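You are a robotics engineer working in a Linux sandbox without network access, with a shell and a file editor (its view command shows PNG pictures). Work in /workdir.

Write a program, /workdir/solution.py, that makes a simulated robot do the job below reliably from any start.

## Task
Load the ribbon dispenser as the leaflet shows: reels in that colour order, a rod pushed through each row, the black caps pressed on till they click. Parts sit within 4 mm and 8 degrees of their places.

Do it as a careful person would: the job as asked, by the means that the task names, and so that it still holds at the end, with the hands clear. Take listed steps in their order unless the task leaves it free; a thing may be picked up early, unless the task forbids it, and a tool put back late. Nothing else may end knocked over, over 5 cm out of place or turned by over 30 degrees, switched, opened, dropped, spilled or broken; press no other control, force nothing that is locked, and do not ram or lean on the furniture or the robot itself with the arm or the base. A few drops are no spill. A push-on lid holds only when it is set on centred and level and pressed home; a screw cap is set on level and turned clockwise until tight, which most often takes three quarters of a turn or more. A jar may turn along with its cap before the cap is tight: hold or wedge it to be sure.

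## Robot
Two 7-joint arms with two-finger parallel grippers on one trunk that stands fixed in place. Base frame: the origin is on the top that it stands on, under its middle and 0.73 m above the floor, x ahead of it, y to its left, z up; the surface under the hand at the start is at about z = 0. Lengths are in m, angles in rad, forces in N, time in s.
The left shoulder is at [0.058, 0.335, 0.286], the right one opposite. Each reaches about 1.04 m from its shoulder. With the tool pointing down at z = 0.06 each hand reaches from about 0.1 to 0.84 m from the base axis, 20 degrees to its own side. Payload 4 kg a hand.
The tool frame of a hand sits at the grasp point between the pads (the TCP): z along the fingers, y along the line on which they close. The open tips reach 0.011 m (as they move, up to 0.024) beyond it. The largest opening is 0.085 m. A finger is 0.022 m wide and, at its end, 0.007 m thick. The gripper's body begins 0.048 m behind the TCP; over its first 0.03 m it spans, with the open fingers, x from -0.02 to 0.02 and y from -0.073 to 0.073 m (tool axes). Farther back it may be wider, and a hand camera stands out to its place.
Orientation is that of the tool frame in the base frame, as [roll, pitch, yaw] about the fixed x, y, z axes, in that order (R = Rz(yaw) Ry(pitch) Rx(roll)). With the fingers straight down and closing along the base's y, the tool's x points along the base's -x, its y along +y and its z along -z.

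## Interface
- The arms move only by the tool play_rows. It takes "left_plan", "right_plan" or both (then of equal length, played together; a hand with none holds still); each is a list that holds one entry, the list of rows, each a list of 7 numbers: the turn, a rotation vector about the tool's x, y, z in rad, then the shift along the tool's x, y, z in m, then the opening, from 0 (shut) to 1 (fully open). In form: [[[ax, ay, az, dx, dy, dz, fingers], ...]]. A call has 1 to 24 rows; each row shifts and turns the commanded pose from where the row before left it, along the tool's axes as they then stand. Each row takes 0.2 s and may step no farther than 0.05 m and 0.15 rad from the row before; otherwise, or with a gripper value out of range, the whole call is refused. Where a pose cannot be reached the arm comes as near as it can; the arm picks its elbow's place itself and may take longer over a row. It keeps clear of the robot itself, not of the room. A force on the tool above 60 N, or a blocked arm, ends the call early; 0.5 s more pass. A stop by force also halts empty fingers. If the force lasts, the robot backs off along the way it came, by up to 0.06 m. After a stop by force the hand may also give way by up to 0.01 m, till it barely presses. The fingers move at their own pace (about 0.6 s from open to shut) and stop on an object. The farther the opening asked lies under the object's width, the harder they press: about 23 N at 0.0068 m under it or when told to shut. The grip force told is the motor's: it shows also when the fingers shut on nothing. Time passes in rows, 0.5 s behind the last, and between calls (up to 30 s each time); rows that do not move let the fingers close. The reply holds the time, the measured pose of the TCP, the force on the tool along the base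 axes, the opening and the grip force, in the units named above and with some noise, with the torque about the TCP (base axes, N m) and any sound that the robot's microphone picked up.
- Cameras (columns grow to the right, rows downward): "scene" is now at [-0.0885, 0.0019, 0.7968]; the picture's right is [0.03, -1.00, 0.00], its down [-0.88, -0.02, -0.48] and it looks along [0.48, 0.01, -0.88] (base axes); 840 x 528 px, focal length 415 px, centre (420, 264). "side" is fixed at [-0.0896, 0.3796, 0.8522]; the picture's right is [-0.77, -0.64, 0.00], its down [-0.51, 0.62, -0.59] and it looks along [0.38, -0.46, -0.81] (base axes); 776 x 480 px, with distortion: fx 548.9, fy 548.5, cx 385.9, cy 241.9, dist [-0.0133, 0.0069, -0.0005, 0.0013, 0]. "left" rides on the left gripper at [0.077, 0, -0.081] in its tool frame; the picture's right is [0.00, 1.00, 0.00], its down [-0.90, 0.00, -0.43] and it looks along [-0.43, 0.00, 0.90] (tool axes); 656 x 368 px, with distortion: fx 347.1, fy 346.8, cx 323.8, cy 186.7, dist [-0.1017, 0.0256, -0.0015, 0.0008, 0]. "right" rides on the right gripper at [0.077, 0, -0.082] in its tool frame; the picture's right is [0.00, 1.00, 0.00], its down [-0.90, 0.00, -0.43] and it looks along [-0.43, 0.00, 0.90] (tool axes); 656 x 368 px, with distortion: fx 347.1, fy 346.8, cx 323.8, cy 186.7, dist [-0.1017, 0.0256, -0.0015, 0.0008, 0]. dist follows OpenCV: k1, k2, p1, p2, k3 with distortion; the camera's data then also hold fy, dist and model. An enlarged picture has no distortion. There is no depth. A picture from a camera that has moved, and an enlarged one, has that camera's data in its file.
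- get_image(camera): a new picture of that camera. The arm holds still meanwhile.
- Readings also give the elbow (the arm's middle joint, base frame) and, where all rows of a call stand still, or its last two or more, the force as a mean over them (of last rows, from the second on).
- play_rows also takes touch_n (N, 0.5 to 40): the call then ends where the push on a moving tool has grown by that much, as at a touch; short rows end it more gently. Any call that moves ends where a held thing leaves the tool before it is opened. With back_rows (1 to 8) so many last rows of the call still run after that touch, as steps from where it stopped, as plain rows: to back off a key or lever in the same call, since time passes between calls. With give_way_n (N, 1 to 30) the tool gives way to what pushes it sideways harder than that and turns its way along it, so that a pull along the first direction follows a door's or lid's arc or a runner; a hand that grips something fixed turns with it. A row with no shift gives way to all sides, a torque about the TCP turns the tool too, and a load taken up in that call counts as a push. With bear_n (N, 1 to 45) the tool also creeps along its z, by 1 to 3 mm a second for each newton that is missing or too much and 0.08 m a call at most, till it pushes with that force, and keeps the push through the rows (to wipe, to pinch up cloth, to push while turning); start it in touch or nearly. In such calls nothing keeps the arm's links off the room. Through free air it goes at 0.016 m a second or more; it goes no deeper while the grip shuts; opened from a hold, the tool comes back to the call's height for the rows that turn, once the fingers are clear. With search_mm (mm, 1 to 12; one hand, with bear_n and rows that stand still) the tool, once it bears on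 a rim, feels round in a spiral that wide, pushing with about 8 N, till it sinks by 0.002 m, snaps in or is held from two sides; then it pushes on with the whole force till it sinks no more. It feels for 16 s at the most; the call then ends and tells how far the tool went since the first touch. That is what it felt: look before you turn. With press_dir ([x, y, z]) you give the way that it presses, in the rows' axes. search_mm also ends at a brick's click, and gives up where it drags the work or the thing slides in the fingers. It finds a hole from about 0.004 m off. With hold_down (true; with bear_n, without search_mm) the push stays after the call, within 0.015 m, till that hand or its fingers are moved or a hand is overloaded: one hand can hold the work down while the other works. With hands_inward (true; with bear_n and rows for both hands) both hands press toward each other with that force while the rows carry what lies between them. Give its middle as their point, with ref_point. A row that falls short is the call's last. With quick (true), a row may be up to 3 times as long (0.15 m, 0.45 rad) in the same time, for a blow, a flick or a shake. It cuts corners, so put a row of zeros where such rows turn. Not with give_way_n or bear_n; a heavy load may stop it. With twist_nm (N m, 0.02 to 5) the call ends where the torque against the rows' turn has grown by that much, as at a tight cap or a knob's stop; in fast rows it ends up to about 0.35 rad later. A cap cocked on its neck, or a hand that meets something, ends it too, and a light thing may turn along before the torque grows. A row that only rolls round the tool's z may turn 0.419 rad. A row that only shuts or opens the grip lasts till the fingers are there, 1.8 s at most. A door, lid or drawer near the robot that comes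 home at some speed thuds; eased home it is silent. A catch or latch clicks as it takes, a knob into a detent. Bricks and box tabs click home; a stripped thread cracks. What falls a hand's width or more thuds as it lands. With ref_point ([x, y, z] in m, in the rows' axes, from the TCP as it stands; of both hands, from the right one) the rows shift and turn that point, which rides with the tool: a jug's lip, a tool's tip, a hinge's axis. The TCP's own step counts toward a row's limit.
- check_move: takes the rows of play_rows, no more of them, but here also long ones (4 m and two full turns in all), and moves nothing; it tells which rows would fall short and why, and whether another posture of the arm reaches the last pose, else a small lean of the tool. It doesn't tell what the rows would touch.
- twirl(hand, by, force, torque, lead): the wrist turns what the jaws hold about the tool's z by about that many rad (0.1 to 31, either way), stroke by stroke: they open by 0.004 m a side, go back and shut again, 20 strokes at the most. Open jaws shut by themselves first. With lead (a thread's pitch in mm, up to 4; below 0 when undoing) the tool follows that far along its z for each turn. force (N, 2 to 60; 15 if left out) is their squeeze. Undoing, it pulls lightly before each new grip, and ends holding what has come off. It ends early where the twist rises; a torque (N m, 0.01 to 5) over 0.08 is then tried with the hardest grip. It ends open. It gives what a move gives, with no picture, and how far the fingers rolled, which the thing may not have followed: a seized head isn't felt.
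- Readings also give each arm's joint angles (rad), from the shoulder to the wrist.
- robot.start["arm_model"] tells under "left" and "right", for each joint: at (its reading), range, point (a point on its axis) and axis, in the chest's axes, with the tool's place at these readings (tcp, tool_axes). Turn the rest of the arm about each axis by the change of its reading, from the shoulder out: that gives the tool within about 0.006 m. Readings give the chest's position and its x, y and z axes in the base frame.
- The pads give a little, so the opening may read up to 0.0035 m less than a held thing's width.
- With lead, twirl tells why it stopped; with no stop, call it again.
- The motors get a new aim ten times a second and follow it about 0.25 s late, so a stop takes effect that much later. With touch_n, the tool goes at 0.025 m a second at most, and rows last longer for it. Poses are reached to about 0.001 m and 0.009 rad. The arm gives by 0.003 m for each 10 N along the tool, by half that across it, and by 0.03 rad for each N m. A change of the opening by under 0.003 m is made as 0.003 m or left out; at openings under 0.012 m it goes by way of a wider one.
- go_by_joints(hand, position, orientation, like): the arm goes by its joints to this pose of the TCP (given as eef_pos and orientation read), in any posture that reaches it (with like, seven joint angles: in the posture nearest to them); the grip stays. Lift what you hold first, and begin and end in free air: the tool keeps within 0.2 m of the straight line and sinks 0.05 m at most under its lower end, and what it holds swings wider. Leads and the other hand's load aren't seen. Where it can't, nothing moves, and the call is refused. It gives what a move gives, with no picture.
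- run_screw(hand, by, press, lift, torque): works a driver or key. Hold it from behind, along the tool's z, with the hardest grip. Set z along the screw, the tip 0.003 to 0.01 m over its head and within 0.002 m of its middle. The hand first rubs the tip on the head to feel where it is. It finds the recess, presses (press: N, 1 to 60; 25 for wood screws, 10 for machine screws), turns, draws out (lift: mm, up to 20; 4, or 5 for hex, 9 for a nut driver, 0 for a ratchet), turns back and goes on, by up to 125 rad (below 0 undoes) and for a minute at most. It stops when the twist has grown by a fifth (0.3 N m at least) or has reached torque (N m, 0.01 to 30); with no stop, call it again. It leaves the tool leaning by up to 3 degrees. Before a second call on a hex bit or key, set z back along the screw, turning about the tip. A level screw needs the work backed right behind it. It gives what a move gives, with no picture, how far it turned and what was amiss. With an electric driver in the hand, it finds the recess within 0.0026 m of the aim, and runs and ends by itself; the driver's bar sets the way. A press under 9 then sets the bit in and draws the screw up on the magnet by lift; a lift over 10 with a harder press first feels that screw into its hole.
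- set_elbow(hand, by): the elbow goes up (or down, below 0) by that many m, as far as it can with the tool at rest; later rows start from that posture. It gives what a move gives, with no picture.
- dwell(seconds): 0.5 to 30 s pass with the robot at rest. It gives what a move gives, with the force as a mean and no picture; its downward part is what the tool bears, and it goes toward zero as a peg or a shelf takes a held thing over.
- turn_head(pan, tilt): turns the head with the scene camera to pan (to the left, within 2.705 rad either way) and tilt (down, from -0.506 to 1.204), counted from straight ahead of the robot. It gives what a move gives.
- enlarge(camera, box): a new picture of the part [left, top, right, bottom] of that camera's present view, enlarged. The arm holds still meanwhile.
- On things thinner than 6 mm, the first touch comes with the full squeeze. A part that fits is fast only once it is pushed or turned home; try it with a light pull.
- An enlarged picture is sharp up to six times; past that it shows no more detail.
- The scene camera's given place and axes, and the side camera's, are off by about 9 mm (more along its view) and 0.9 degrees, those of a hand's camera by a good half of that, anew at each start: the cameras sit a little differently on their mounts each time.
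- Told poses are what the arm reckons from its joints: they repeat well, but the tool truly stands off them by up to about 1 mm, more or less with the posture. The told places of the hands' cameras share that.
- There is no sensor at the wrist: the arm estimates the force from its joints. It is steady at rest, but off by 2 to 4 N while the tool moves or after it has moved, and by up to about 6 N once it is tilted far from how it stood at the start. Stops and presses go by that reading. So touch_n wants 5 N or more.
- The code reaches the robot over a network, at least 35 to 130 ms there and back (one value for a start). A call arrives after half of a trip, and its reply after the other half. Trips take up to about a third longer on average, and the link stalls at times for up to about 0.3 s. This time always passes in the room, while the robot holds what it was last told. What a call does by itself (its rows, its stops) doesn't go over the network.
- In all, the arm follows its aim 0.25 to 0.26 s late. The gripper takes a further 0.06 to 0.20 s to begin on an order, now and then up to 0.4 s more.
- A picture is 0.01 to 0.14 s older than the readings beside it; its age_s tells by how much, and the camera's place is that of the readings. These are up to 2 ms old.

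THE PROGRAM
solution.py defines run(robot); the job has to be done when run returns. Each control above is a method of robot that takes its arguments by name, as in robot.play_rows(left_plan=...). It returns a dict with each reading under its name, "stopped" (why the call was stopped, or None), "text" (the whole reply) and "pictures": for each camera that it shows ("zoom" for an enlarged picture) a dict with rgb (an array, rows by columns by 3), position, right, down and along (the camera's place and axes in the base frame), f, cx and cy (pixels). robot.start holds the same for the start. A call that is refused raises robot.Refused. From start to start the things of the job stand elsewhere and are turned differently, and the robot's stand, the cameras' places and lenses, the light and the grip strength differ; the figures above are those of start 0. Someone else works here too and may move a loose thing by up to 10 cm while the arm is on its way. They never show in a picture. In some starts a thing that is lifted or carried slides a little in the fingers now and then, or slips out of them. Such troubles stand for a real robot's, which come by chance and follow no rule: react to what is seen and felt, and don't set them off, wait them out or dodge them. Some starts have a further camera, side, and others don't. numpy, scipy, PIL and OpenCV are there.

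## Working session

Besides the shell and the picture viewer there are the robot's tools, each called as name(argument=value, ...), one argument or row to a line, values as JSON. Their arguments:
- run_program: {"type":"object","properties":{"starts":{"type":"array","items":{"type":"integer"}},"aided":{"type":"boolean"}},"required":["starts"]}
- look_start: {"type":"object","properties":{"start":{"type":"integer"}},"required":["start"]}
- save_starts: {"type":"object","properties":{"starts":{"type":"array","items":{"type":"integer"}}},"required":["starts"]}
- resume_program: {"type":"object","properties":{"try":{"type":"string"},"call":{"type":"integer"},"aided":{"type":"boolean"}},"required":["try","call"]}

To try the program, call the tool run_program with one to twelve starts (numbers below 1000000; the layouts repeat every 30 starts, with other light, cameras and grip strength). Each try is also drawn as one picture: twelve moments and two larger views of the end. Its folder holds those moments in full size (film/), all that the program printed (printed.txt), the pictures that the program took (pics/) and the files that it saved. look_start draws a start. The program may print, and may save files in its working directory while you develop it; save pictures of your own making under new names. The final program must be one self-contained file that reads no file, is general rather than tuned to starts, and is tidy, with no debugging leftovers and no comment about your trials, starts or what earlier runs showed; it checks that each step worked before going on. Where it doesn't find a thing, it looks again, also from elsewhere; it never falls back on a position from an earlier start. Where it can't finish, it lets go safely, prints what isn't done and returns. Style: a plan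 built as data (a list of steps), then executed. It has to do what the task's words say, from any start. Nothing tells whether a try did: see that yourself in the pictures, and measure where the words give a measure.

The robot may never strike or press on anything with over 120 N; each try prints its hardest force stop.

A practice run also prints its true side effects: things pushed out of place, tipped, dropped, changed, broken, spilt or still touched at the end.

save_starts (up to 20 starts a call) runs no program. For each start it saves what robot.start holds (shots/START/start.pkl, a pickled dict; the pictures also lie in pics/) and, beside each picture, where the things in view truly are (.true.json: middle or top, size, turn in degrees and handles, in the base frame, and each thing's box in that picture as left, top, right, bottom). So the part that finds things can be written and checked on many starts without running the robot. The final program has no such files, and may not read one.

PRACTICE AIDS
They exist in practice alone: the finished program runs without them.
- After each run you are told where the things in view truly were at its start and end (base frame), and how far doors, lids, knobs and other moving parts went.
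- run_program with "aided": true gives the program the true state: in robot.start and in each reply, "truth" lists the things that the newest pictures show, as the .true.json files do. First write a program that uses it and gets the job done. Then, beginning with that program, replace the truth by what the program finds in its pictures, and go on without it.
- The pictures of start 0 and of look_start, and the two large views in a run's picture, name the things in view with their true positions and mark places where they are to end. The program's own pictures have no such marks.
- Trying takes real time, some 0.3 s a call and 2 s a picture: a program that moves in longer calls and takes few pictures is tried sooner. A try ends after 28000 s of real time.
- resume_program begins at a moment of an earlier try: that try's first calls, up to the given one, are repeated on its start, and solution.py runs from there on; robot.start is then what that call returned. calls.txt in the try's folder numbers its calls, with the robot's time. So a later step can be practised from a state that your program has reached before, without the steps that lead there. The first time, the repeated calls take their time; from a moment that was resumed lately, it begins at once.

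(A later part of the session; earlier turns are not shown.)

```bash
cd /workdir; cat parts/c_dispenser.py parts/d_parts.py parts/e_leaflet.py
```

```text
# ---------------------------------------------------------------- the dispenser

BOARD_Z, WALL_Z, AXLE_Z = 0.012, 0.060, 0.042
ROW_X, PITCH, WALL_IN, WALL_OUT = 0.040, 0.0318, 0.063, 0.073
WALLS = [box((-0.07, 0.07), (s * WALL_IN, s * WALL_OUT), (BOARD_Z, WALL_Z)) for s in (1, -1)]
RAILS = [box((s * a, s * b), (-WALL_IN, WALL_IN), (BOARD_Z, 0.0284))
         for s in (1, -1) for a, b in ((0.0102, 0.0187), (0.062, 0.0706))]
DIVIDERS = [box((s * 0.0187, s * 0.0615), (k * PITCH - 0.0053, k * PITCH + 0.0053), (BOARD_Z, 0.0336))
            for s in (1, -1) for k in (-1, 0, 1)]
SOLIDS = np.array(WALLS + RAILS + DIVIDERS)
BOARD = box((-0.145, 0.125), (-0.35, 0.35), (-1, BOARD_Z))
# The board holds reels, caps, rods and the dispenser between pairs of wooden rails.
# Each line has the pairs' middles in x, the rails' distances from those, their spans in y and their top.
CRADLES = [box((x + s * near, x + s * far), span, (BOARD_Z, top)) for middles, (near, far), spans, top in (
    ((-0.0435, 0.0515), (0.019, 0.027), [(0.143, 0.333)], 0.0215),
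    ((-0.113,), (0.0075, 0.0115), [(0.115, 0.133), (0.169, 0.187)], 0.0155),
    ((-0.0825, -0.124), (0.0045, 0.0085), [(-0.156, -0.146), (-0.25, -0.24)], 0.027),
    ((0,), (0.053, 0.079), [(0.055, 0.082), (-0.082, -0.055)], 0.022))
    for x, s, span in product(middles, (1, -1), spans)]
ON_BOARD = np.array([*SOLIDS, *CRADLES])
HAND_MOUNT, HEAD_MOUNT = (0.004, 0.008), (0.006, 0.01)  # how far a camera may be shifted and turned
EDGE_SPAN = 0.0025  # neighbouring edges lie farther apart than twice this


def top_edges(boxes, along_x, along_y):
    """Points on the upper edges of boxes, each with its edge's direction, clockwise from above."""
    return [(np.where(way, low + t * (high - low), [*corner[:2], high[2]]), sense * way)
            for low, high in boxes for way, count, senses in ((X, along_x, (-1, 1)), (Y, along_y, (1, -1)))
            for corner, sense in zip((low, high), senses) for t in (np.arange(count) + 1) / (count + 1)]


EDGE_POINTS, EDGE_WAYS = map(np.array, zip(*top_edges(WALLS, 18, 3), *top_edges(RAILS, 0, 14),
                                           *top_edges(DIVIDERS, 5, 0)))


def off_axle(local):
    return np.hypot(abs(local[..., 0]) - ROW_X, local[..., 2] - AXLE_Z)


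class Dispenser:
    """Where the dispenser stands, as x, y and yaw."""

    def __init__(self, place):
        self.place = np.array(place, float)

    @property
    def axes(self):
        return turn(self.place[2] * Z)

    def at(self, local):
        return np.asarray(local) @ self.axes.T + flat(self.place)

    def local(self, points):
        return (points - flat(self.place)) @ self.axes

    @property
    def way(self):
        """The direction in which the rods go in."""
        return self.axes[:, 1]

    def distance(self, points):
        return box_distance(self.local(points), np.array([*ON_BOARD, BOARD]))

    def free_round(self, points):
        """How far the points keep from the dispenser and the cradles, and to one side of the board's edges."""
        local = self.local(points)
        beyond = box_distance(local - 0.5 * Z, BOARD[None])
        return min(box_distance(local, ON_BOARD).min(), max(beyond.min(), -beyond.max()))

    def entry(self, centre, axis):
        """Where along their axes rods pass into a row through its first wall; at infinity if they don't."""
        centre, axis = self.local(centre), axis @ self.axes
        along = -(WALL_OUT + centre[..., 1]) / np.maximum(axis[..., 1], 0.9)
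        passes = (off_axle(centre + along[..., None] * axis) < 0.006) & (axis[..., 1] > 0.96)
        return np.where(passes & (along > ROD_NECK - 0.005), along, np.inf)

    def on_tip(self, point):
        """Whether a cap with its middle there sits on the tip of a row's rod."""
        return off_axle(self.local(point)) < 0.008 and 0 < self.local(point)[1] - WALL_OUT < 0.025

    def edges_in(self, view, span):
        """The model's edge points that the view should show, with the edges found near them."""
        points = self.at(EDGE_POINTS)
        uv = view.project(points)
        normal = unit(view.project(self.at(EDGE_POINTS + 1e-4 * EDGE_WAYS)) - uv)[:, ::-1] * [1, -1]
        shown = view.inside(uv, 5) & ~hidden(EDGE_POINTS, self.local(view.eye), SOLIDS)
        index = np.flatnonzero(shown)
        uv, normal, scale = uv[index], normal[index], view.scale(points.mean(0))
        if span > EDGE_SPAN:
            shifts = plane_grid(0 * Z, X, Y, span, span, span / 15).reshape(-1, 1, 3)
            uv = view.best_outline(view.project(points[index] + shifts), normal, span * scale)
        offset, found = view.nearest_edges(uv, normal, max(2, min(span, EDGE_SPAN) * scale))
        return index[found], (uv + offset[:, None] * normal)[found], normal[found], len(index)

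    def adjust(self, views, edges, place_sigma, mount_sigma, outlier):
        """Moves the place, and the mount of the views' camera, onto the edges. Tells what is left over."""
        camera = views[0].camera
        sigma = np.r_[place_sigma, place_sigma, 5 * place_sigma, np.repeat(mount_sigma, 3)]
        first, step = np.r_[self.place, camera.mount], np.zeros(9)
        prior = np.r_[0, 0, 0, camera.mount] / (sigma + 1e-12) * (sigma > 0)

        def misses(x):
            self.place, camera.mount = np.split(first + x * sigma, [3])
            return np.concatenate([((v.project(self.at(EDGE_POINTS[i])) - uv) * n).sum(1) / v.scale(flat(self.place))
                                   for v, (i, uv, n, _) in zip(views, edges)])

        miss = misses(step)
        slope = np.array([(misses(1e-3 * e) - miss) / 1e-3 for e in np.eye(9)]).T
        for _ in range(8):
            weight = 1 / (1 + ((miss + slope @ step) / outlier) ** 2) / 0.0004 ** 2
            step = -np.linalg.solve(slope.T @ (slope * weight[:, None]) + np.eye(9), slope.T @ (weight * miss) + prior)
        return abs(misses(step))

    def fit(self, views, spans, place_sigma, mount_sigma=(0, 0)):
        """Fits to the edges found within ever smaller spans. Tells what share of them agree."""
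        for span in spans:
            edges = [self.edges_in(view, span) for view in views]
            miss = self.adjust(views, edges, place_sigma, mount_sigma, span / 4)
        return np.sum(miss < 0.0006) / max(40, sum(shown for *_, shown in edges))

    def fit_with_hand_camera(self, views):
        """Like fit. Each of the arm's poses is a little off, so each view's edges are picked by a fit of its own."""
        self.fit(views, (0.024, 0.012, 0.012, 0.006, 0.006), 0.02, HAND_MOUNT)
        for _ in range(2):
            edges = []
            for view in views:
                alone = Dispenser(self.place)
                alone.fit([view], (0.004, 0.002, 0.002, 0.001), 0.003)
                edges.append(alone.edges_in(view, 0.001))
            miss = self.adjust(views, edges, 0.02, HAND_MOUNT, 0.002)
        return np.sum(miss < 0.001) / max(40, sum(shown for *_, shown in edges))

    def grey(self, views):
        """The colour in which these views show the grey tops of the walls."""
        points = self.at([[x, y, WALL_Z] for x in np.linspace(-0.06, 0.06, 13) for y in (-0.068, 0.068)])
        values = [sample(v.rgb, uv)[v.inside(uv)] for v in views for uv in [v.project(points)]]
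        return np.median(np.concatenate(values), 0) + 1


def dispenser_guesses(view):
    """Places where the view shows two pale bars as long and as far apart as the walls."""
    pale, cell, found = np.log(blur(view.rgb.min(2), 0.7) + 10), 0.002, []
    for yaw in np.radians(np.arange(-45, 46, 3)):
        grid = plane_grid(np.array([0.38, 0, WALL_Z]), heading(yaw), heading(yaw + np.pi / 2), 0.45, 0.6, cell)
        top = sample(pale, view.project(grid))
        ridge = np.tanh(top - np.maximum(np.roll(top, 9, 1), np.roll(top, -9, 1)))
        beyond = cv2.blur(ridge, (3, 9))
        bar = cv2.blur(ridge, (3, 69)) - 0.1 * (np.roll(beyond, 41, 0) + np.roll(beyond, -41, 0))
        score = np.minimum(np.roll(bar, 34, 1), np.roll(bar, -34, 1))
        found += [(value, *grid[row, column, :2], yaw) for value, row, column in peaks(score, 3, 25)]
    guesses = []
    for _, *place in sorted(found, reverse=True):
        if all(norm(np.subtract(place, other)[:2]) > 0.05 for other in guesses):
            guesses.append(place)
    return guesses[:3]


# ---------------------------------------------------------------- reels, rods and caps

@dataclass(frozen=True)
class Kind:
    """A sort of part, turned about its axis. The axis points to a rod's tip and out of a cap's bore."""
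    name: str
    hand: str
    bodies: tuple  # cylinders: radius, from, to, and the count of points on each side line
    width: float  # where it is gripped
    opening: float  # of the fingers, to go round it
    depth: float  # of its axis beyond the TCP
    grips: tuple  # places along the axis to grip it by, the best first
    spots: int  # how many spots of its colour are tried in a picture
    bevels: tuple = (0, 0)  # of its ends
    rings: tuple = ()  # circles on its ends: radius and place along the axis
    bands: tuple = ()  # circles round its flank, likewise

    @property
    def reach(self):
        return max(np.hypot(radius, end) for radius, *ends, _ in self.bodies for end in ends)


ROD_TIP, ROD_NECK, ROD_END, ROD_RADIUS, CAP_END, RIBBON_RADIUS = 0.0915, -0.0675, -0.0915, 0.004, 0.009, 0.023
REEL = Kind("reel", "left", ((0.024, -0.010, 0.010, 3),), 0.048, 0.066, 0.013, (0, 0.005, -0.005), 4,
            rings=tuple(product((0.0065, 0.012, 0.017), (0.010, -0.010))), bands=((0.024, 0.0085), (0.024, -0.0085)))
ROD = Kind("rod", "right", ((ROD_RADIUS, ROD_NECK, ROD_TIP, 16), (0.010, ROD_END, ROD_NECK, 5)),
           0.008, 0.017, 0.019, (-0.05, -0.035, -0.02, -0.0085), 12, bevels=(0.001, 0.001))
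CAP = Kind("cap", "left", ((0.0099, -CAP_END, CAP_END, 7),), 0.0195, 0.034, 0.020, (-0.005, 0, 0.005), 16,
           bevels=(0.0015, 0.0005), rings=((0.0042, CAP_END),))
LYING_Z = 0.028
SURE, UNSEEN = 0.4, 0.55  # the score of a match that is trusted, and of a piece of shaft that can't be seen
ROUGH = ((0.003, 40), (0.0015, 12), (0.0007, 3))
EXACT = ((0.003, 120), (0.0015, 60), (0.0008, 30), (0.0004, 8), (0.0002, 2))


class Outline:
    """The edges of a kind of part as one view would show them, for many poses at once."""

    def __init__(self, kind, colour, view, point, entry=None):
        self.view, self.scale, self.layers = view, view.scale(point), {}
        self.entry = entry if kind is ROD else None
        self.image = np.dstack([view.crisp_edges(point, 4 if kind is CAP else 0), view.likeness(colour, point)])
        self.colour_weight = 0.15 if kind is CAP else 0.3
        rows = []  # place along the axis, radius, angle from the eye, length, body, facing, on the flank, side line

        def circle(radius, along, body, facing, on_flank, count):
            rows.extend((along, radius, angle, 2 * np.pi * radius / count, body, facing, on_flank, 0)
                        for angle in round_of(count))

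        for body, (radius, start, end, count) in enumerate(kind.bodies):
            piece = (end - start - sum(kind.bevels)) / count
            rows += [(start + kind.bevels[0] + piece * (k + 0.5), min(radius, RIBBON_RADIUS), side * np.pi / 2,
                      piece, body, 0, 0, 1) for k in range(count) for side in (1, -1)]
            for along, facing, bevel in zip((start, end), (-1, 1), kind.bevels):
                circle(radius - bevel, along, body, facing, 1, 22 if radius > 0.005 else 6)
        for radius, along in kind.rings:
            circle(radius, along, 0, np.sign(along), 0, 10)
        for radius, along in kind.bands:
            circle(radius, along, 0, 0, 1, 22)
        self.along, self.radius, angle, self.length, body, self.facing, on_flank, side = np.float32(rows).T
        self.on_flank, self.side, self.cos = on_flank > 0, side > 0, np.cos(angle)
        self.middle = np.float32([(start + end) / 2 for _, start, end, _ in kind.bodies])[body.astype(int)]
        self.bodies = np.float32(body[:, None] == range(len(kind.bodies)))
        self.girth = np.float32([np.pi * radius + 2 * (end - start) for radius, start, end, _ in kind.bodies])
        self.points = np.column_stack([self.along, self.radius * self.cos, self.radius * np.sin(angle)])
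        self.ways = np.column_stack([side, -np.sin(angle) * (1 - side), self.cos * (1 - side)])

    def trace(self, states):
        """Pixel places, outward normals and bodies' middles; weights as an edge and as a bound."""
        centre = np.float32((states[:, :3] - self.view.eye) @ self.view.axes)
        axis = np.float32(states[:, 3:] @ self.view.axes)
        eye_along = -(centre * axis).sum(1, keepdims=True)
        to_eye = -centre - eye_along * axis
        axes = np.stack([axis, unit(to_eye), np.cross(axis, unit(to_eye))], 1)
        points, ways = centre[:, None] + self.points @ axes, self.ways @ axes
        middle = centre[:, None] + self.middle[:, None] * axis[:, None]
        xy, middle = (p[..., :2] / np.maximum(p[..., 2:], 0.005) for p in (points, middle))
        normal = (ways[..., :2] - xy * ways[..., 2:])[..., ::-1] * np.float32([1, -1])
        stretch = norm(normal) + 1e-6
        normal *= (np.sign((normal * (xy - middle)).sum(-1)) / stretch)[..., None]
        face = (eye_along - self.along) * self.facing / norm(centre)[:, None]
        flank = self.on_flank & (self.cos * norm(to_eye)[:, None] > self.radius)
        edge = np.where(flank | self.side, 1, np.clip(4 * face, 0, 1) * np.where(self.on_flank, 1, 0.7))
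        bound = self.on_flank & (self.facing != 0) & ((face > 0) != flank) | self.side
        uv, middle = (p * self.view.focal + np.float32(self.view.centre) for p in (xy, middle))
        weight = self.length * np.minimum(stretch, 1) * self.view.inside(uv, 4)
        return uv, normal, middle, edge * weight, bound * weight

    def score(self, states, coarseness):
        """From about 0 to 1, how well the picture bears out each pose by its edges and its colour."""
        width = max(0.8, 0.6 * max(coarseness, 0.0004) * self.scale)
        if coarseness not in self.layers:
            layer = blur(self.image, width)
            layer[..., :2] *= 2.5 * width
            layer[..., :2] /= np.maximum(1, norm(layer[..., :2]))[..., None]
            self.layers[coarseness] = layer
        uv, normal, middle, edge, bound = self.trace(states)
        gap = (1.5 * width + 0.0005 * self.scale) * normal
        on, inner, outer, core = (sample(self.layers[coarseness], places) for places in
                                  (uv, uv - gap, uv + gap, (uv + middle) / 2))
        x, y = np.moveaxis(normal, -1, 0)
        aligned = np.maximum(on[..., 0] * (x * x - y * y) + on[..., 1] * 2 * x * y, 0)
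        coloured = ((inner + core) / 2 - outer)[..., 2]
        if self.entry:
            unseen = (self.along > self.entry(states[:, :3], states[:, 3:])[:, None] + 0.003) & (self.radius < 0.005)
            aligned[unseen] = coloured[unseen] = UNSEEN
        edges = (aligned * edge) @ self.bodies / (edge @ self.bodies + 0.4 * self.girth)
        colour = (coloured * bound) @ self.bodies / (bound @ self.bodies + 0.1 * self.girth)
        by_body = 1.3 * (1 - self.colour_weight) * edges + self.colour_weight * colour
        return (by_body.mean(1) + by_body.min(1)) / 2


def round_of(count):
    return (np.arange(count) + 0.5) * 2 * np.pi / count


def with_unit_axes(states):
    return np.column_stack([states[:, :3], unit(states[:, 3:])])


def lying(states):
    """The poses, kept to the heights at which a part can lie."""
    return np.column_stack([states[:, :2], np.clip(states[:, 2], 0.008, 0.07), unit(states[:, 3:])])


@dataclass(eq=False)
class Part:
    """One reel, rod or cap, and where it was last seen."""
    kind: Kind
    colour: str
    centre: np.ndarray = None
    axis: np.ndarray = None
    score: float = 0.0

    def __str__(self):
        return f"{self.colour} {self.kind.name}"

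    def at(self, along):
        return self.centre + along * self.axis

    def distance(self, points):
        along = (points - self.centre) @ self.axis
        across = norm(points - self.centre - along[..., None] * self.axis)
        outs = [np.stack([across - radius, np.maximum(start - along, along - end)], -1)
                for radius, start, end, _ in self.kind.bodies]
        return np.min([norm(np.maximum(out, 0)) + np.minimum(out.max(-1), 0) for out in outs], 0)

    def points(self):
        """Points all over its surface."""
        local = [(along, radius * np.cos(angle), radius * np.sin(angle))
                 for radius, start, end, count in self.kind.bodies
                 for along in np.linspace(start, end, count) for angle in round_of(12)]
        return self.centre + np.array(local) @ frame(self.axis, RANDOM.normal(size=3)).T

    def match(self, views, states, tidy=with_unit_axes, levels=EXACT, entry=None):
        """The part as these views show it, sought from those poses."""
        outlines = [Outline(self.kind, self.colour, view, states[:, :3].mean(0), entry) for view in views]
        seen = self.best_match(outlines, states, tidy, levels)
        if self.kind is CAP and sum(seen.bore_evidence(view) for view in views) < 0:
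            seen.axis = -seen.axis
        return seen

    def best_match(self, outlines, states, tidy, levels):
        state, score = climb(lambda states, coarseness: np.mean([o.score(states, coarseness) for o in outlines], 0),
                             tidy(states), np.repeat([1, 1.3 / self.kind.reach], 3), levels, tidy)
        return Part(self.kind, self.colour, state[:3], state[3:], score)

    def bore_evidence(self, view):
        """Above zero where the view shows a cap's dark bore on its axis' end, or a blank face on the other."""
        facing = unit(view.eye - self.centre) @ self.axis
        face, across = self.at(np.copysign(CAP_END, facing)), frame(self.axis, view.eye - self.centre)[:, 1:]
        ring = np.array([heading(angle)[:2] for angle in round_of(16)]) @ across.T
        bore, rim = (np.median(sample(view.rgb.mean(2), view.project(face + radius * ring))) + 3
                     for radius in (0.002, 0.0072))
        return facing * abs(facing) * np.clip(np.log(rim / bore) - 0.2, -0.25, 0.25)

    def has_its_colour(self, views):
        """Whether, in these views, no other ribbon's colour suits a reel better than its own."""
        points = self.centre + 0.8 * (self.points() - self.centre)

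        def share(colour):
            return sum(sample(view.likeness(colour, self.centre), view.project(points)).sum() for view in views)

        return self.kind is not REEL or max(RIBBONS, key=share) == self.colour

    def sightings(self, view, odds, entry):
        """Matches at the likeliest spots of one view, weighed by the odds that it lies there."""
        outline, found = Outline(self.kind, self.colour, view, view.on_level(view.size / 2, LYING_Z), entry), []
        size, likeness = self.kind.bodies[-1][0] * outline.scale / 2, np.maximum(outline.image[..., 2], 0)
        spots = [(value * odds(spot, view) ** 3, *spot)
                 for value, row, column in peaks(blur(likeness, size) - blur(likeness, 3 * size), 50, int(3 * size))
                 for spot in [view.on_level(np.array([column, row]), LYING_Z)] if value > 0.08]
        for value, *spot in sorted(spots, reverse=True)[:self.kind.spots]:
            if value > 0:
                states = poses_near(np.array(spot), 0.008, count=2500)
                if self.kind is ROD:
                    states[:, 3:] = unit(flat(states[:, 3:])) + 0.04 * Z
                    states[:, :3] -= (ROD_NECK + ROD_END) / 2 * states[:, 3:]
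                seen = self.best_match([outline], states, lying, ROUGH)
                centre = view.on_level(view.project(seen.centre), LYING_Z)
                found.append(replace(seen, centre=centre, score=seen.score * odds(centre, view)))
        return found


def poses_near(centre, spread, axis=None, wobble=0.0, count=3000):
    """Random poses round a place, turned any way unless an axis is given."""
    axes = RANDOM.normal(size=(count, 3))
    return np.column_stack([centre + spread * RANDOM.normal(size=(count, 3)),
                            axes if axis is None else axis + wobble * axes])


# ---------------------------------------------------------------- the leaflet

SHEET_HALF, SHEET_HEIGHT, SHEET_LEAN, STAND_DEPTH = 0.21, 0.297, 0.52, 0.2
# On the sheet, to the right of its middle and up from its foot: the reels of its view from above.
PATCHES = np.array([(0.1574 - 0.0229 * k, up) for up in (0.0923, 0.035) for k in range(4)])
SHEET_CORNERS = np.array([(-SHEET_HALF, 0), (SHEET_HALF, 0), (SHEET_HALF, SHEET_HEIGHT), (-SHEET_HALF, SHEET_HEIGHT)])


def on_sheet(places, marks):
    """Points of the sheet for each of its places: x and y of its foot's middle, yaw and lean."""
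    x, y, yaw, lean = places.T[..., None]
    right, up = marks.T
    back = up * np.sin(lean)
    return np.stack([x + back * np.cos(yaw) + right * np.sin(yaw), y + back * np.sin(yaw) - right * np.cos(yaw),
                     up * np.cos(lean)], -1)


class Leaflet:
    """The leaflet on its stand, found as a pale sheet in a view."""

    def __init__(self, view):
        pale, scale = np.log(view.rgb.min(2) + 10), view.scale(0.5 * X)
        pale = cv2.morphologyEx(pale, cv2.MORPH_CLOSE, np.ones((7, 7), np.uint8))
        sides = np.roll(SHEET_CORNERS, -1, 0) - SHEET_CORNERS
        border = np.concatenate([SHEET_CORNERS + t * sides for t in np.linspace(0.04, 0.96, 12)])
        outward = np.tile(unit(sides)[:, ::-1] * [1, -1], (12, 1))

        def score(places, coarseness):
            light, gap = blur(pale, max(0.7, 0.5 * coarseness * scale)), (0.002 + coarseness) * outward
            inner, outer = (view.project(on_sheet(places, marks)) for marks in (border - gap, border + gap))
            return (np.tanh(5 * (sample(light, inner) - sample(light, outer))) * view.inside(outer)).mean(1)

        places = RANDOM.uniform([0.3, -0.5, -0.5, SHEET_LEAN], [0.7, 0.5, 0.5, SHEET_LEAN], (8000, 4))
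        self.place, self.score = climb(score, places, np.array([1, 1, 4, 2]),
                                       ((0.02, 40), (0.01, 20), (0.005, 5), (0.002, 2), (0.001, 1)))

    def at(self, marks):
        return on_sheet(self.place, np.asarray(marks))

    def distance(self, points):
        x, y, z = np.moveaxis((points - flat(self.place[:3])) @ turn(self.place[2] * Z), -1, 0)
        lean = self.place[3]
        return np.max([z * np.sin(lean) - x * np.cos(lean), abs(y) - SHEET_HALF, x - STAND_DEPTH,
                       z - SHEET_HEIGHT * np.cos(lean)], 0)

    def read(self, view):
        """The colours in the order of loading: the far row from the right, then the near row.

        Each is told by how it differs from the mean of them all, which the light on the sheet leaves as it is.
        """
        tint, known, readings = view.tint_and_shade()[0], np.array(list(RIBBONS.values())), []
        for shift in product(np.arange(-0.008, 0.0081, 0.002), (-0.006, 0, 0.006)):
            marks = [PATCHES + shift + offset for offset in product((-0.003, 0, 0.003), (-0.008, 0, 0.008))]
            seen = sample(tint, view.project(np.array([self.at(mark) for mark in marks]))).mean(0)
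            misses = norm((seen - seen.mean(0))[:, None] - (known - known.mean(0)))
            patch, colour = linear_sum_assignment(misses)
            readings.append((misses[patch, colour].max(), [list(RIBBONS)[k] for k in colour]))
        worst, colours = min(readings)
        return colours if worst < 0.16 else None
```

```bash
cd /workdir; cat parts/f_arm.py
```

```text
# ---------------------------------------------------------------- the arms

WIDEST = 0.085
LEAST_SPAN, MOST_SPAN, MOST_ACROSS, MOST_OUT = 0.258, 0.70, 0.5, 0.125  # from a shoulder to its wrist
CAMERA_SEAT, CAMERA_WAY = np.array([0.077, 0, -0.081]), np.array([-0.43, 0, 0.90])
BODY_FRONT = -0.048  # where the gripper's body begins, behind the TCP


class Pose(NamedTuple):
    """A place and axes of the tool."""
    p: np.ndarray
    R: np.ndarray

    def at(self, local):
        return self.p + local @ self.R.T

    def moved(self, shift):
        return Pose(self.p + shift, self.R)

    def back(self, distance):
        return self.moved(-distance * self.R[:, 2])

    def raised(self, height):
        return self.moved(max(0, height - self.p[2]) * Z)

    def turned(self, vector, pivot):
        return Pose(pivot + turn(vector) @ (self.p - pivot), turn(vector) @ self.R)

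    def toward(self, other, share):
        return Pose(self.p + share * (other.p - self.p), self.R @ turn(share * rotvec(self.R.T @ other.R)))

    def turn_to(self, other):
        return norm(rotvec(self.R.T @ other.R))

    @property
    def tilt(self):
        return angle_between(self.R[:, 2], -Z)


def finger_reach(opening):
    """How far the finger tips stand beyond the TCP."""
    return 0.024 - 0.057 * (1 - np.sqrt(1 - (opening / 0.114 - 0.103) ** 2))


@cache
def hand_points(opening):
    """Points all over the pads, finger links, body, wrist and camera, in the tool's frame."""
    tip, gap = finger_reach(opening), opening / 2
    blocks = [((-0.011, 0.011), (gap, gap + 0.007), (tip - 0.037, tip), 0.008),
              ((-0.0135, 0.0135), (gap, gap + 0.025), (BODY_FRONT, tip - 0.037), 0.014),
              ((-0.02, 0.02), (0, 0.073), (-0.078, BODY_FRONT), 0.02),
              ((-0.04, 0.04), (0, 0.045), (-0.33, -0.085), 0.045),
              ((0.045, 0.1), (0, 0.025), (-0.115, -0.068), 0.028)]
    half = np.array([point for *spans, cell in blocks for point in
                     product(*(np.linspace(a, b, int(np.ceil((b - a) / cell)) + 1) for a, b in spans))])
    return np.concatenate([half, half * [1, -1, 1]])


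def squared(axes):
    """Axes in the tool's frame as the pads leave them: lying along their faces, or straight across."""
    return unit(axes * np.where(abs(axes[..., 1:2]) > 0.7, Y, X + Z))


class Hold(Part):
    """A part as it lies in the tool's frame, gripped by its flank or by its two end faces."""

    @property
    def by_faces(self):
        return abs(self.axis[1]) > 0.7

    @property
    def width(self):
        return 2 * self.kind.bodies[0][2] if self.by_faces else self.kind.width

    @property
    def opening(self):
        return self.width + 0.008 if self.by_faces else self.kind.opening

    def tool_for(self, centre, axis, roll=0.0):
        """The pose of the tool that puts the part there, rolled about its axis from the most upright one."""
        R = turn(roll * axis) @ frame(axis, -Z if abs(axis[2]) < 0.99 else X) @ frame(self.axis, Z).T
        return Pose(centre - R @ self.centre, R)


class Arm:
    """One arm: its readings, the pose that it was last told, and what it holds."""

    def __init__(self, robot, side):
        self.robot, self.side, self.camera = robot, side, Camera(side)
        self.inward = -Y if side == "left" else Y
        self.rest = Pose(np.array([0.36, 0, 0.36]) - 0.4 * self.inward, frame(self.inward))
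        model = robot.start["arm_model"][side]
        points, axes = np.array(model["point"]), np.array(model["axis"])
        self.shoulder = np.array([*points[0, :2], points[1, 2]]) + robot.start["chest position"]
        links = np.diff([points[1], points[3], points[5], model["tcp"]], axis=0)
        self.upper, self.lower, self.hand = norm(links)
        self.roll_signs = np.sign((axes[::2] * [Z, *links]).sum(1))
        self.part, self.hold, self.held_width, self.clicked = None, None, 0, False
        self.read(robot.start)
        self.aim, self.opening = self.pose, self.width

    def read(self, reply):
        self.pose = Pose(np.array(reply[f"{self.side}_eef_pos"]),
                         Rotation.from_euler("xyz", reply[f"{self.side}_orientation"]).as_matrix())
        self.width, self.force = reply[f"{self.side}_width"], np.array(reply[f"{self.side}_wrist_force"])
        self.joints, self.elbow = np.array(reply[f"{self.side}_joint angles"]), np.array(reply[f"{self.side}_elbow"])
        self.clicked |= any(sound in str(reply.get("heard")) for sound in ("snap", "click"))

    def look(self):
        return View(self.robot.get_image(camera=self.side)["pictures"][self.side], self.camera)

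    def wrist(self, pose):
        return pose.back(self.hand).p - self.shoulder

    def posture(self, pose):
        """The joint angles that reach the pose with the elbow straight up."""
        wrist, tool = self.wrist(pose), pose.R[:, 2]
        across = unit(np.cross(Z, wrist))
        elbow = np.arccos(np.clip((wrist @ wrist - self.upper ** 2 - self.lower ** 2)
                                  / (2 * self.upper * self.lower), -1, 1))
        lift = angle_between(Z, wrist) - np.arctan2(self.lower * np.sin(elbow), self.upper + self.lower * np.cos(elbow))
        forearm = turn((lift + elbow) * across) @ Z
        hinge = unit(np.cross(forearm, tool))
        rolls = self.roll_signs * [angle_about(Z, Y, across), 0, angle_about(forearm, across, hinge),
                                   angle_about(tool, hinge, -pose.R[:, 1])]
        return np.insert(rolls, [1, 2, 3], [lift, elbow, angle_between(forearm, tool)])

    def reaches(self, pose):
        """Whether the pose is within the joints' ranges, and clear of the resting other arm and of side walls."""
        wrist = self.wrist(pose)
        return (LEAST_SPAN - 0.002 < norm(wrist) < MOST_SPAN and
                wrist @ (self.inward - 0.2 * X) < MOST_ACROSS and wrist @ self.inward > -MOST_OUT and
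                (abs(self.posture(pose)) < [2.2, 2.0, 1, 3, 2.0, 1.95, 2.7]).all())

    @property
    def strayed(self):
        """Whether the arm has wandered far from the posture with the elbow up."""
        return abs(self.joints - self.posture(self.pose)).max() > 1.1

    def leaned(self, pose, axis=Y, pivot=None, least=LEAST_SPAN):
        """The pose, leaned about the axis just so far that the wrist keeps clear of the shoulder."""
        axis = axis * np.sign(np.cross(axis, -pose.R[:, 2]) @ (pose.p - self.shoulder + 0.1 * X))
        for angle in np.arange(0, 0.9, 0.01):
            leaned = pose.turned(angle * axis, pose.p if pivot is None else pivot)
            if norm(self.wrist(leaned)) >= least:
                break
        return leaned

    def unwound(self, start, end):
        """Poses from start to end, turning the long way round if that keeps the last joint within its range."""
        def way(twist):
            plain = Pose(end.p, end.R @ turn(-twist * Z))
            return [Pose(p, R @ turn(share * twist * Z)) for share in np.linspace(0, 1, 9)
                    for p, R in [start.toward(plain, share)]]

        def strain(poses):
            return max(2.8, *abs(np.unwrap([self.posture(self.leaned(pose))[6] for pose in poses])))

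        return min(map(way, (0, 3, -3)), key=strain)

    def path(self, way, step):
        """Poses along the way, each within one row of the last, leaned where they pass the shoulder."""
        poses = [self.aim]
        for start, end in zip([self.aim, *way], way):
            count = int(max(norm(end.p - start.p) / step, start.turn_to(end) / 0.125) + 0.999) or 1
            for k in range(1, count + 1):
                last, pose = poses[-1], start.toward(end, k / count)
                pose = pose if end is way[-1] and k == count else self.leaned(pose, least=LEAST_SPAN - 0.006)
                pieces = int(last.turn_to(pose) / 0.135) + 1
                poses += [last.toward(pose, (piece + 1) / pieces) for piece in range(pieces)]
        return poses[1:]

    def plan(self, poses):
        """The rows of play_rows that lead through these poses, as its argument."""
        rows = [[*rotvec(last.R.T @ pose.R), *(pose.p - last.p) @ last.R, min(1, self.opening / WIDEST)]
                for last, pose in zip([self.aim, *poses], poses)]
        return {f"{self.side}_plan": [np.array(rows).tolist()]}

    def check_grip(self):
        """Raises if the fingers have closed further on what they hold. Unless they shut, it hangs at their tips."""
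        if self.part and self.width < self.held_width - 0.003:
            self.read(self.robot.dwell(seconds=1))
            if self.width < 0.003:
                raise Trouble(f"the {self.let_be()} slipped out of the fingers")
            self.held_width, self.hold.centre = self.width, self.hold.centre + 0.01 * Z
            raise Trouble(f"the {self.part} has slid in the fingers")

    def arrived(self, reply, goal, free):
        """Takes in the reply to a move, and tells whether it ran to its end. Raises if it went wrong."""
        self.read(reply)
        short = norm(self.pose.p - goal.p) > (0.01 if free else 0.015) or self.pose.turn_to(goal) > 0.15
        if reply["stopped"] or "out of reach" in reply["text"] or short and norm(self.force) < 12:
            self.aim = self.pose
        else:
            self.aim = goal.toward(self.pose, 0.4 if free and not short else 0)
        self.check_grip()
        if short and not reply["stopped"]:
            raise Trouble(f"the {self.side} arm fell short of its aim")
        return not reply["stopped"]

    def mind_elbow(self):
        """Raises an elbow that has swung out to the side, where it might meet the room."""
        if abs((self.elbow - self.shoulder) @ unit(np.cross(Z, self.wrist(self.pose)))) > 0.1:
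            self.arrived(self.robot.set_elbow(hand=self.side, by=0.3), self.aim, False)

    def go(self, *way, step=0.04, opening=None, touch=None, free=True):
        """Moves along the poses. With a touch force it tells whether it got there; else a stop raises."""
        self.opening = self.opening if opening is None else opening
        path, options = self.path(way, step), {"touch_n": touch} if touch else {}
        count = 24 if touch else 12
        for poses in (path[first:first + count] for first in range(0, len(path), count)):
            if free and not touch and self.pose.p[2] > 0.07:
                self.mind_elbow()
            reply = self.robot.play_rows(**self.plan(poses), **options)
            if not self.arrived(reply, poses[-1], free and not touch):
                if touch:
                    return False
                raise Trouble(f"the {self.side} arm was stopped: {reply['stopped']}")
        return True

    def feel(self, goal, force, slack, step=0.005):
        """Feels its way straight to the goal, and tells whether it came within the slack of it.

        The force is only an estimate, so a touch counts once it has come twice at the same place.
        """
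        way, left = unit(goal.p - self.aim.p), np.inf
        for _ in range(8):
            done = self.go(goal, step=step, touch=force)
            before, left = left, (goal.p - self.pose.p) @ way
            if done or left < slack:
                return True
            if left > before - 0.0015:
                break
            self.go(goal.moved(-(left + 0.003) * way))
        return False

    def grip(self, opening):
        self.go(self.aim, opening=opening, free=False)

    def take(self, part):
        """Shuts the fingers on the part."""
        with suppress(Trouble):
            self.grip(0)
        self.note_hold(part)
        if abs(self.width - self.hold.width + 0.001) > 0.0035 or norm(self.pose.p - self.aim.p) > 0.006:
            self.grip(min(WIDEST, max(self.hold.opening, self.width + 0.012)))
            raise Trouble(f"the fingers did not shut on the {part} as they should")
        self.part, self.held_width = part, self.width

    def note_hold(self, seen):
        """Keeps how the part lies in the tool's frame, where the pads centre it between them."""
        centre, axis = np.array([seen.centre - self.pose.p, seen.axis]) @ self.pose.R
        self.hold = Hold(seen.kind, seen.colour, centre * [1, 0, 1], squared(axis))

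    def held(self, pose):
        """The held part as it would lie with the tool at that pose."""
        return Part(self.hold.kind, self.hold.colour, pose.at(self.hold.centre), pose.R @ self.hold.axis)

    def let_be(self):
        """Notes that the part is no longer held, and where it was left."""
        part, left = self.part, self.held(self.pose)
        part.centre, part.axis, self.part = left.centre, left.axis, None
        return part

    def release(self):
        self.let_be()
        self.grip(self.hold.width + 0.011)

    def placing(self, hold, centre, axis):
        """The pose, as upright as can be, that puts a part there with that hold."""
        if hold.kind is REEL:
            axis = axis * np.copysign(1, (axis @ self.inward) * hold.axis[0])
        return self.leaned(hold.tool_for(centre, axis), axis, centre)

    def behind(self, point, way):
        """The pose in which the shut fingers push that way on the point.

        The left ones lie flat on it, which keeps a cap square. The right ones lean back to leave them room.
        """
        lean, overlap = (0, 0.009) if self.side == "left" else (0.365, 0.003)
        R = frame(way + lean * Z)
        return self.leaned(Pose(point - overlap * Z - R @ [0.011, 0, finger_reach(0)], R), way, point)

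    def straighten(self):
        """Goes by its joints to the rest pose, in the posture from which the whole job is within reach."""
        reply = self.robot.go_by_joints(hand=self.side, position=self.rest.p.tolist(),
                                        orientation=Rotation.from_matrix(self.rest.R).as_euler("xyz").tolist(),
                                        like=self.posture(self.rest).tolist())
        if not self.arrived(reply, self.rest, True):
            raise Trouble(f"the {self.side} arm was stopped: {reply['stopped']}")
```

```bash
cd /workdir; cat parts/g_bench.py
```

```text
# ---------------------------------------------------------------- the bench: seeing and getting about

HEAD_POSES = ((0, 1.1), (0.5, 1.0), (-0.5, 1.0), (0, 0.8))
# Views of the dispenser for each hand's camera: turn of the hand, height, and shift along x and y.
SURVEY_VIEWS = ((0, 0.12, 0, 0), (0.8, 0.09, 0, 0), (-0.8, 0.09, 0, 0), (0, 0.07, 0.05, 0), (0, 0.07, -0.05, 0))
ROBOT_BODY = np.array([box((-0.1, 0.08), (-0.055, 0.055), (0, 1))] +
                      [box((0, 0.115), (s * 0.275, s * 0.39), (0, 0.33)) for s in (1, -1)])
WORKSPACE = box((-0.12, 0.68), (-0.58, 0.58), (-1, 1))[None]  # beyond it there may be walls
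AGREED, WELL_AGREED = 0.35, 0.6  # the share of the dispenser's edges that a fit has to find, and that ends a search
FINE_SPANS = (0.004, 0.003, 0.002, 0.001, 0.001)
CARRY_STEP, TRAVEL_HEIGHTS = 0.025, (0.11, 0.14, 0.19, 0.26, 0.34)


class Bench:
    """The robot and all that it knows of what stands before it."""

    def __init__(self, robot):
        self.robot, self.scene = robot, Camera("scene")
        self.arms = {side: Arm(robot, side) for side in ("left", "right")}
        self.overview = self.dispenser = self.leaflet = None
        self.parts, self.fitted, self.misses = [], [], []

    def turn_head(self, pan, tilt):
        self.robot.turn_head(pan=pan, tilt=tilt)
        self.overview = View(self.robot.get_image(camera="scene")["pictures"]["scene"], self.scene)

    def zoom(self, point, half_width, wide=None):
        """An enlarged view round that point, by the camera of the wide view or else from the head."""
        wide = wide or self.overview
        half = wide.size * np.clip(half_width * wide.scale(point) / wide.size[0], 1 / 12, 1 / 2)
        middle = np.clip(wide.project(point), half, wide.size - half)
        reply = self.robot.enlarge(camera=wide.camera.name, box=np.r_[middle - half, middle + half].round(2).tolist())
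        return View(reply["pictures"]["zoom"], wide.camera)

    def look_at(self, arm, part):
        """A view of the part by the hand's camera, enlarged if it is a cap."""
        return self.zoom(part.centre, 0.055, arm.look()) if part.kind is CAP else arm.look()

    def ready_arms(self):
        """Lifts the hands and sends them to rest, the right one first, which leaves the left one room."""
        left, right = self.arms.values()
        right.go(right.aim.raised(right.rest.p[2]), Pose(right.rest.p, right.aim.R))
        right.straighten()
        left.go(left.aim.raised(left.rest.p[2]))
        left.straighten()

    def find_dispenser(self):
        """Takes the guess whose edges agree best, allowing for how the head's camera may sit."""
        for head_pose in HEAD_POSES:
            self.turn_head(*head_pose)
            fits = []
            for guess in dispenser_guesses(self.overview):
                dispenser = Dispenser(guess)
                view = self.zoom(dispenser.at(AXLE_Z * Z), 0.16)
                dispenser.fit([view], (0.012, 0.008, 0.004, 0.002, 0.001), 0.02)
                view.camera = replace(self.scene)
                fits.append((Dispenser(dispenser.place).fit([view], FINE_SPANS, 0.02, HEAD_MOUNT), dispenser))
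                if fits[-1][0] > WELL_AGREED:
                    break
            agreement, dispenser = max(fits, key=lambda fit: fit[0])
            if agreement > AGREED:
                self.dispenser = dispenser
                return
        raise Trouble("the dispenser is nowhere to be seen")

    def calibrate_hand(self, arm):
        """Learns how a hand's camera sits and sees colours, and tells where it finds the dispenser."""
        self.make_way(arm)
        views = []
        for angle, height, x, y in SURVEY_VIEWS:
            target = self.dispenser.at([x, y, AXLE_Z])
            arm.go(arm.leaned(Pose(target + height * Z, turn(angle * Z) @ arm.rest.R), pivot=target), opening=WIDEST)
            views.append(arm.look())
        fits = []
        for x, y in product((0, 0.025, -0.025), repeat=2):
            arm.camera.mount, guess = np.zeros(6), Dispenser(self.dispenser.place + [x, y, 0])
            fits.append((guess.fit_with_hand_camera(views), guess, arm.camera.mount))
            if fits[-1][0] > WELL_AGREED:
                break
        agreement, found, arm.camera.mount = max(fits, key=lambda fit: fit[0])
        if agreement < AGREED:
            raise Trouble(f"the {arm.side} camera's views of the dispenser don't agree")
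        arm.camera.grey = found.grey(views)
        return found

    def calibrate(self):
        """Finds the dispenser, and with it as the target learns how each camera sits and sees colours."""
        self.make_way()
        self.find_dispenser()
        view = self.zoom(self.dispenser.at(AXLE_Z * Z), 0.16)
        ray = view.ray(view.project(self.dispenser.at(AXLE_Z * Z)))
        right, self.dispenser = [self.calibrate_hand(self.arms[side]) for side in ("right", "left")]
        if norm(right.at(0 * Z) - self.dispenser.at(0 * Z)) > 0.005:
            raise Trouble("the hands' cameras don't agree where the dispenser is")
        self.scene.mount[3:] += rotvec(swing(ray, self.dispenser.at(AXLE_Z * Z) - view.eye)) @ view.told_axes
        if self.dispenser.fit([view], FINE_SPANS, 0, HEAD_MOUNT) < AGREED:
            raise Trouble("the head's view of the dispenser doesn't agree with the hands'")
        self.scene.grey = self.dispenser.grey([view])

    def read_leaflet(self):
        self.make_way()
        for head_pose in HEAD_POSES:
            if head_pose is not HEAD_POSES[0]:
                self.turn_head(*head_pose)
            self.leaflet = Leaflet(self.overview)
            colours = self.leaflet.read(self.zoom(self.leaflet.at(PATCHES).mean(0), 0.15))
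            if colours:
                return colours
        raise Trouble("the leaflet's colours can't be made out")

    def track_dispenser(self):
        """Follows the dispenser, should the board have shifted."""
        before = self.dispenser.place
        view = self.zoom(self.dispenser.at(AXLE_Z * Z), 0.16)
        agreement = self.dispenser.fit([view], (0.002, 0.001, 0.001), 0.002)
        if agreement < AGREED:
            self.dispenser.place = before
            agreement = self.dispenser.fit([view], (0.02, 0.008, 0.004, 0.002, 0.001), 0.01)
        if agreement < AGREED or norm((self.dispenser.place - before) * [1, 1, 0.05]) < 0.0005:
            self.dispenser.place = before
        return agreement >= AGREED

    def clearance(self, points, but=None):
        """How far the points keep from the table and all that is known to stand on it, but for one part."""
        things = [self.dispenser, self.leaflet, *(p for p in self.parts if p is not but and p.centre is not None)]
        low = points[points[:, 2] < points[:, 2].min() + 0.1]
        return min(points[:, 2].min(), box_distance(points, ROBOT_BODY).min(), -box_distance(points, WORKSPACE).max(),
                   *(thing.distance(points if thing is self.leaflet else low).min() for thing in things if thing))

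    def room(self, arm, pose, opening, but=None):
        return self.clearance(pose.at(hand_points(round(opening, 3))), but or arm.part)

    def travel(self, arm, goal, opening=None):
        """Takes the hand up, across at the lowest height that is free, and down to the goal."""
        for height in TRAVEL_HEIGHTS:
            across = arm.unwound(arm.aim.raised(height), goal.raised(height))
            rooms = [self.room(arm, pose, arm.opening) for pose in across[1:-1]]
            if arm.part:
                rooms += [self.clearance(arm.held(pose).points(), arm.part) for pose in across[1:-1]]
            if min(rooms) > 0.005:
                break
        arm.go(*across, goal, step=CARRY_STEP if arm.part else 0.04, opening=opening)

    def make_way(self, worker=None):
        """Sends the other arm, or both, to rest. An empty arm whose posture has strayed is set right there."""
        for arm in self.arms.values():
            strayed = arm.strayed and not arm.part
            if (arm is not worker or strayed) and norm(arm.aim.p - arm.rest.p) > 0.01:
                arm.go(arm.aim.raised(0.16))
                with suppress(Trouble):
                    self.travel(arm, arm.rest)
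            if arm is not worker and norm(arm.aim.p - arm.rest.p) > 0.01 or arm.strayed and not arm.part:
                arm.straighten()

    def hand_for(self, kind, point):
        """The hand that fits such parts, unless the point lies too far over on the other's side."""
        own, other = sorted(self.arms.values(), key=lambda arm: arm.side != kind.hand)
        return own if point @ own.inward < 0.2 else other

    def viewpoints(self, arm, points, distance):
        """Two free poses from which the hand's camera sees the points from different sides, past the walls."""
        point, options = points.mean(0), []
        for angle, tilt, farther in product(np.arange(-3, 3.1, 0.6), (0, 0.35, 0.7), (0, 0.05, 0.12)):
            R = turn(tilt * unit(np.cross(point, Z))) @ turn(angle * Z) @ arm.rest.R
            pose = Pose(point - R @ (CAMERA_SEAT + (distance + farther) * CAMERA_WAY), R)
            pose = arm.leaned(pose, pivot=point)
            unseen = hidden(self.dispenser.local(points), self.dispenser.local(pose.at(CAMERA_SEAT)), np.array(WALLS))
            options.append((abs(abs(angle) - 0.6) + 3 * tilt + 15 * farther + 8 * unseen.mean(), pose))
        chosen = []
        for _, pose in sorted(options, key=lambda option: option[0]):
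            sight = point - pose.at(CAMERA_SEAT)
            if (all(angle_between(sight, point - other.at(CAMERA_SEAT)) > 0.35 for other in chosen)
                    and arm.reaches(pose) and self.room(arm, pose, WIDEST) > 0.01):
                chosen.append(pose)
                if len(chosen) == 2:
                    return sorted(chosen, key=arm.aim.turn_to)
        return []

    def odds(self, part, spot, view):
        """Nil out of reach, on the leaflet's pictures and on the fingers; lower where something else stands."""
        uv = view.project(spot)
        sheet = np.float32(view.project(self.leaflet.at(SHEET_CORNERS)))
        if (box_distance(spot[None], WORKSPACE)[0] > -0.05 or box_distance(spot[None], ROBOT_BODY)[0] < 0 or
                cv2.pointPolygonTest(sheet, uv.tolist(), False) > 0 or not view.inside(uv, 12) or
                view.camera is not self.scene and uv[1] > 0.65 * view.size[1]):
            return 0
        others = [self.leaflet, *(p for p in self.parts if p.colour != part.colour and p.centre is not None)]
        crowded = (abs(self.dispenser.local(spot)[:2]) < 0.085).all() or any(o.distance(spot) < 0.022 for o in others)
        return 0.75 if crowded else 1

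    def trust(self, seen, part):
        """The match's score: nil if it is only another part, fitted already, and less where grips have failed."""
        def near(other):
            return other is not part and other.colour == seen.colour and norm(other.centre - seen.centre) < 0.015

        return 0 if any(map(near, self.fitted)) else seen.score * (0.7 + 0.3 * 0.6 ** sum(map(near, self.misses)))

    def depth(self, part):
        """How far the tip of a rod is in a row; below zero if it isn't, and for other parts."""
        return ROD_TIP - self.dispenser.entry(part.centre, part.axis) if part.kind is ROD else -np.inf

    def sunk(self, seen, part):
        """Whether the match lies inside the table, the dispenser, a cradle or a fitted part, as no real part can."""
        entry, points = ROD_TIP - self.depth(seen), seen.points()
        if entry > 0 and self.dispenser.distance(seen.centre[None])[0] < 0:
            return True
        points = points[(points - seen.centre) @ seen.axis < entry]
        things = [self.dispenser, *(other for other in self.fitted if other is not part)]
        return min(points[:, 2].min(), *(thing.distance(points).min() for thing in things)) < -0.0045

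    def fallen(self, seen, part):
        """The match as it would lie had it dropped straight down."""
        for _ in range(6):
            seen = replace(seen, centre=seen.centre - max(0, self.clearance(seen.points(), part)) * Z)
        return seen

    def closest_match(self, part, guess, views):
        """The part as close views show it near the guess. A match in mid-air is tried again from below."""
        def match(near):
            wide = (near.axis, 0.2) if part.kind is ROD else ()
            states = [poses_near(near.centre, 0.007, near.axis, 0.08), poses_near(near.centre, 0.010, *wide)]
            return part.match(views, np.concatenate(states), entry=self.dispenser.entry)

        seen = match(guess)
        fallen = self.fallen(seen, part)
        return seen if norm(fallen.centre - seen.centre) < 0.005 else max(seen, match(fallen), key=lambda m: m.score)

    def sightings(self, part, views):
        """Distinct places where the views may show the part, the likeliest first."""
        odds, found = partial(self.odds, part), []
        matches = [replace(seen, score=self.trust(seen, part))
                   for view in views for seen in part.sightings(view, odds, self.dispenser.entry)]
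        for seen in sorted(matches, key=lambda seen: -seen.score):
            if seen.score > 0.7 * SURE and all(norm(seen.centre - other.centre) > 0.025 for other in found):
                found.append(seen)
        return found

    def board_views(self):
        self.make_way()
        return [self.zoom(self.dispenser.at([0, y, LYING_Z]), 0.26) for y in (0.2, -0.2)]

    def survey(self, views, *kinds):
        """Notes where the views show the parts of these kinds that are still loose."""
        loose = [part for part in self.parts if part.kind in kinds and part not in self.fitted]
        for colour in dict.fromkeys(part.colour for part in loose):
            alike = [part for part in loose if part.colour == colour]
            found = [seen for seen in self.sightings(alike[0], views)[:len(alike)] if seen.score > SURE]
            for part, seen in zip_longest(alike, sorted(found, key=lambda seen: seen.centre @ (Y - X))):
                part.centre, part.axis = (seen.centre, seen.axis) if seen else (None, None)

    def inspect(self, part, guess, again=True):
        """Looks closely from two sides where the part is thought to be, and tells whether it is there."""
        arm, views = self.hand_for(part.kind, guess.centre), []
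        self.make_way(arm)
        with suppress(Trouble):
            for pose in self.viewpoints(arm, guess.points(), 0.16 + 1.1 * part.kind.reach):
                self.travel(arm, pose, WIDEST)
                views.append(self.look_at(arm, guess))
        if not views:
            return False
        seen = self.closest_match(part, guess, views)
        if self.trust(seen, part) < SURE or self.sunk(seen, part) or not seen.has_its_colour(views):
            return again and any(self.inspect(part, other, False) for other in self.sightings(part, [arm.look()])[:1])
        for twin in self.parts:
            if twin.colour == part.colour and twin.centre is not None and seen.distance(twin.centre) < 0.008:
                twin.centre = None
        sunk = np.clip(-self.clearance(seen.points(), part), 0, 0.0015)
        part.centre, part.axis = seen.centre + sunk * Z, seen.axis
        return True

    def searches(self, kind):
        """Views of ever more of the table: from the head, and then from the hand."""
        views = self.board_views()
        self.survey(views, kind)
        yield views
        yield [self.zoom(np.array([x, y, 0]), 0.3) for x in (0.5, 0.15) for y in (0.45, 0, -0.45)]
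        for y, x in product((0.3, 0, -0.3, 0.42, -0.42), (0.25, 0.5)):
            spot = x * X - y * self.arms[kind.hand].inward
            arm = self.hand_for(kind, spot)
            self.make_way(arm)
            for pose in self.viewpoints(arm, spot[None], 0.4)[:1]:
                with suppress(Trouble):
                    self.travel(arm, pose, WIDEST)
                yield [arm.look()]

    def locate(self, part):
        """Finds the part exactly: where it was last seen, or else by searching."""
        if part.centre is not None and self.inspect(part, self.fallen(part, part)):
            return
        for views in self.searches(part.kind):
            if any(self.inspect(part, seen, False) for seen in self.sightings(part, views)[:3]):
                return
        part.centre, self.misses = None, []
        raise Trouble(f"the {part} is nowhere to be seen")
```

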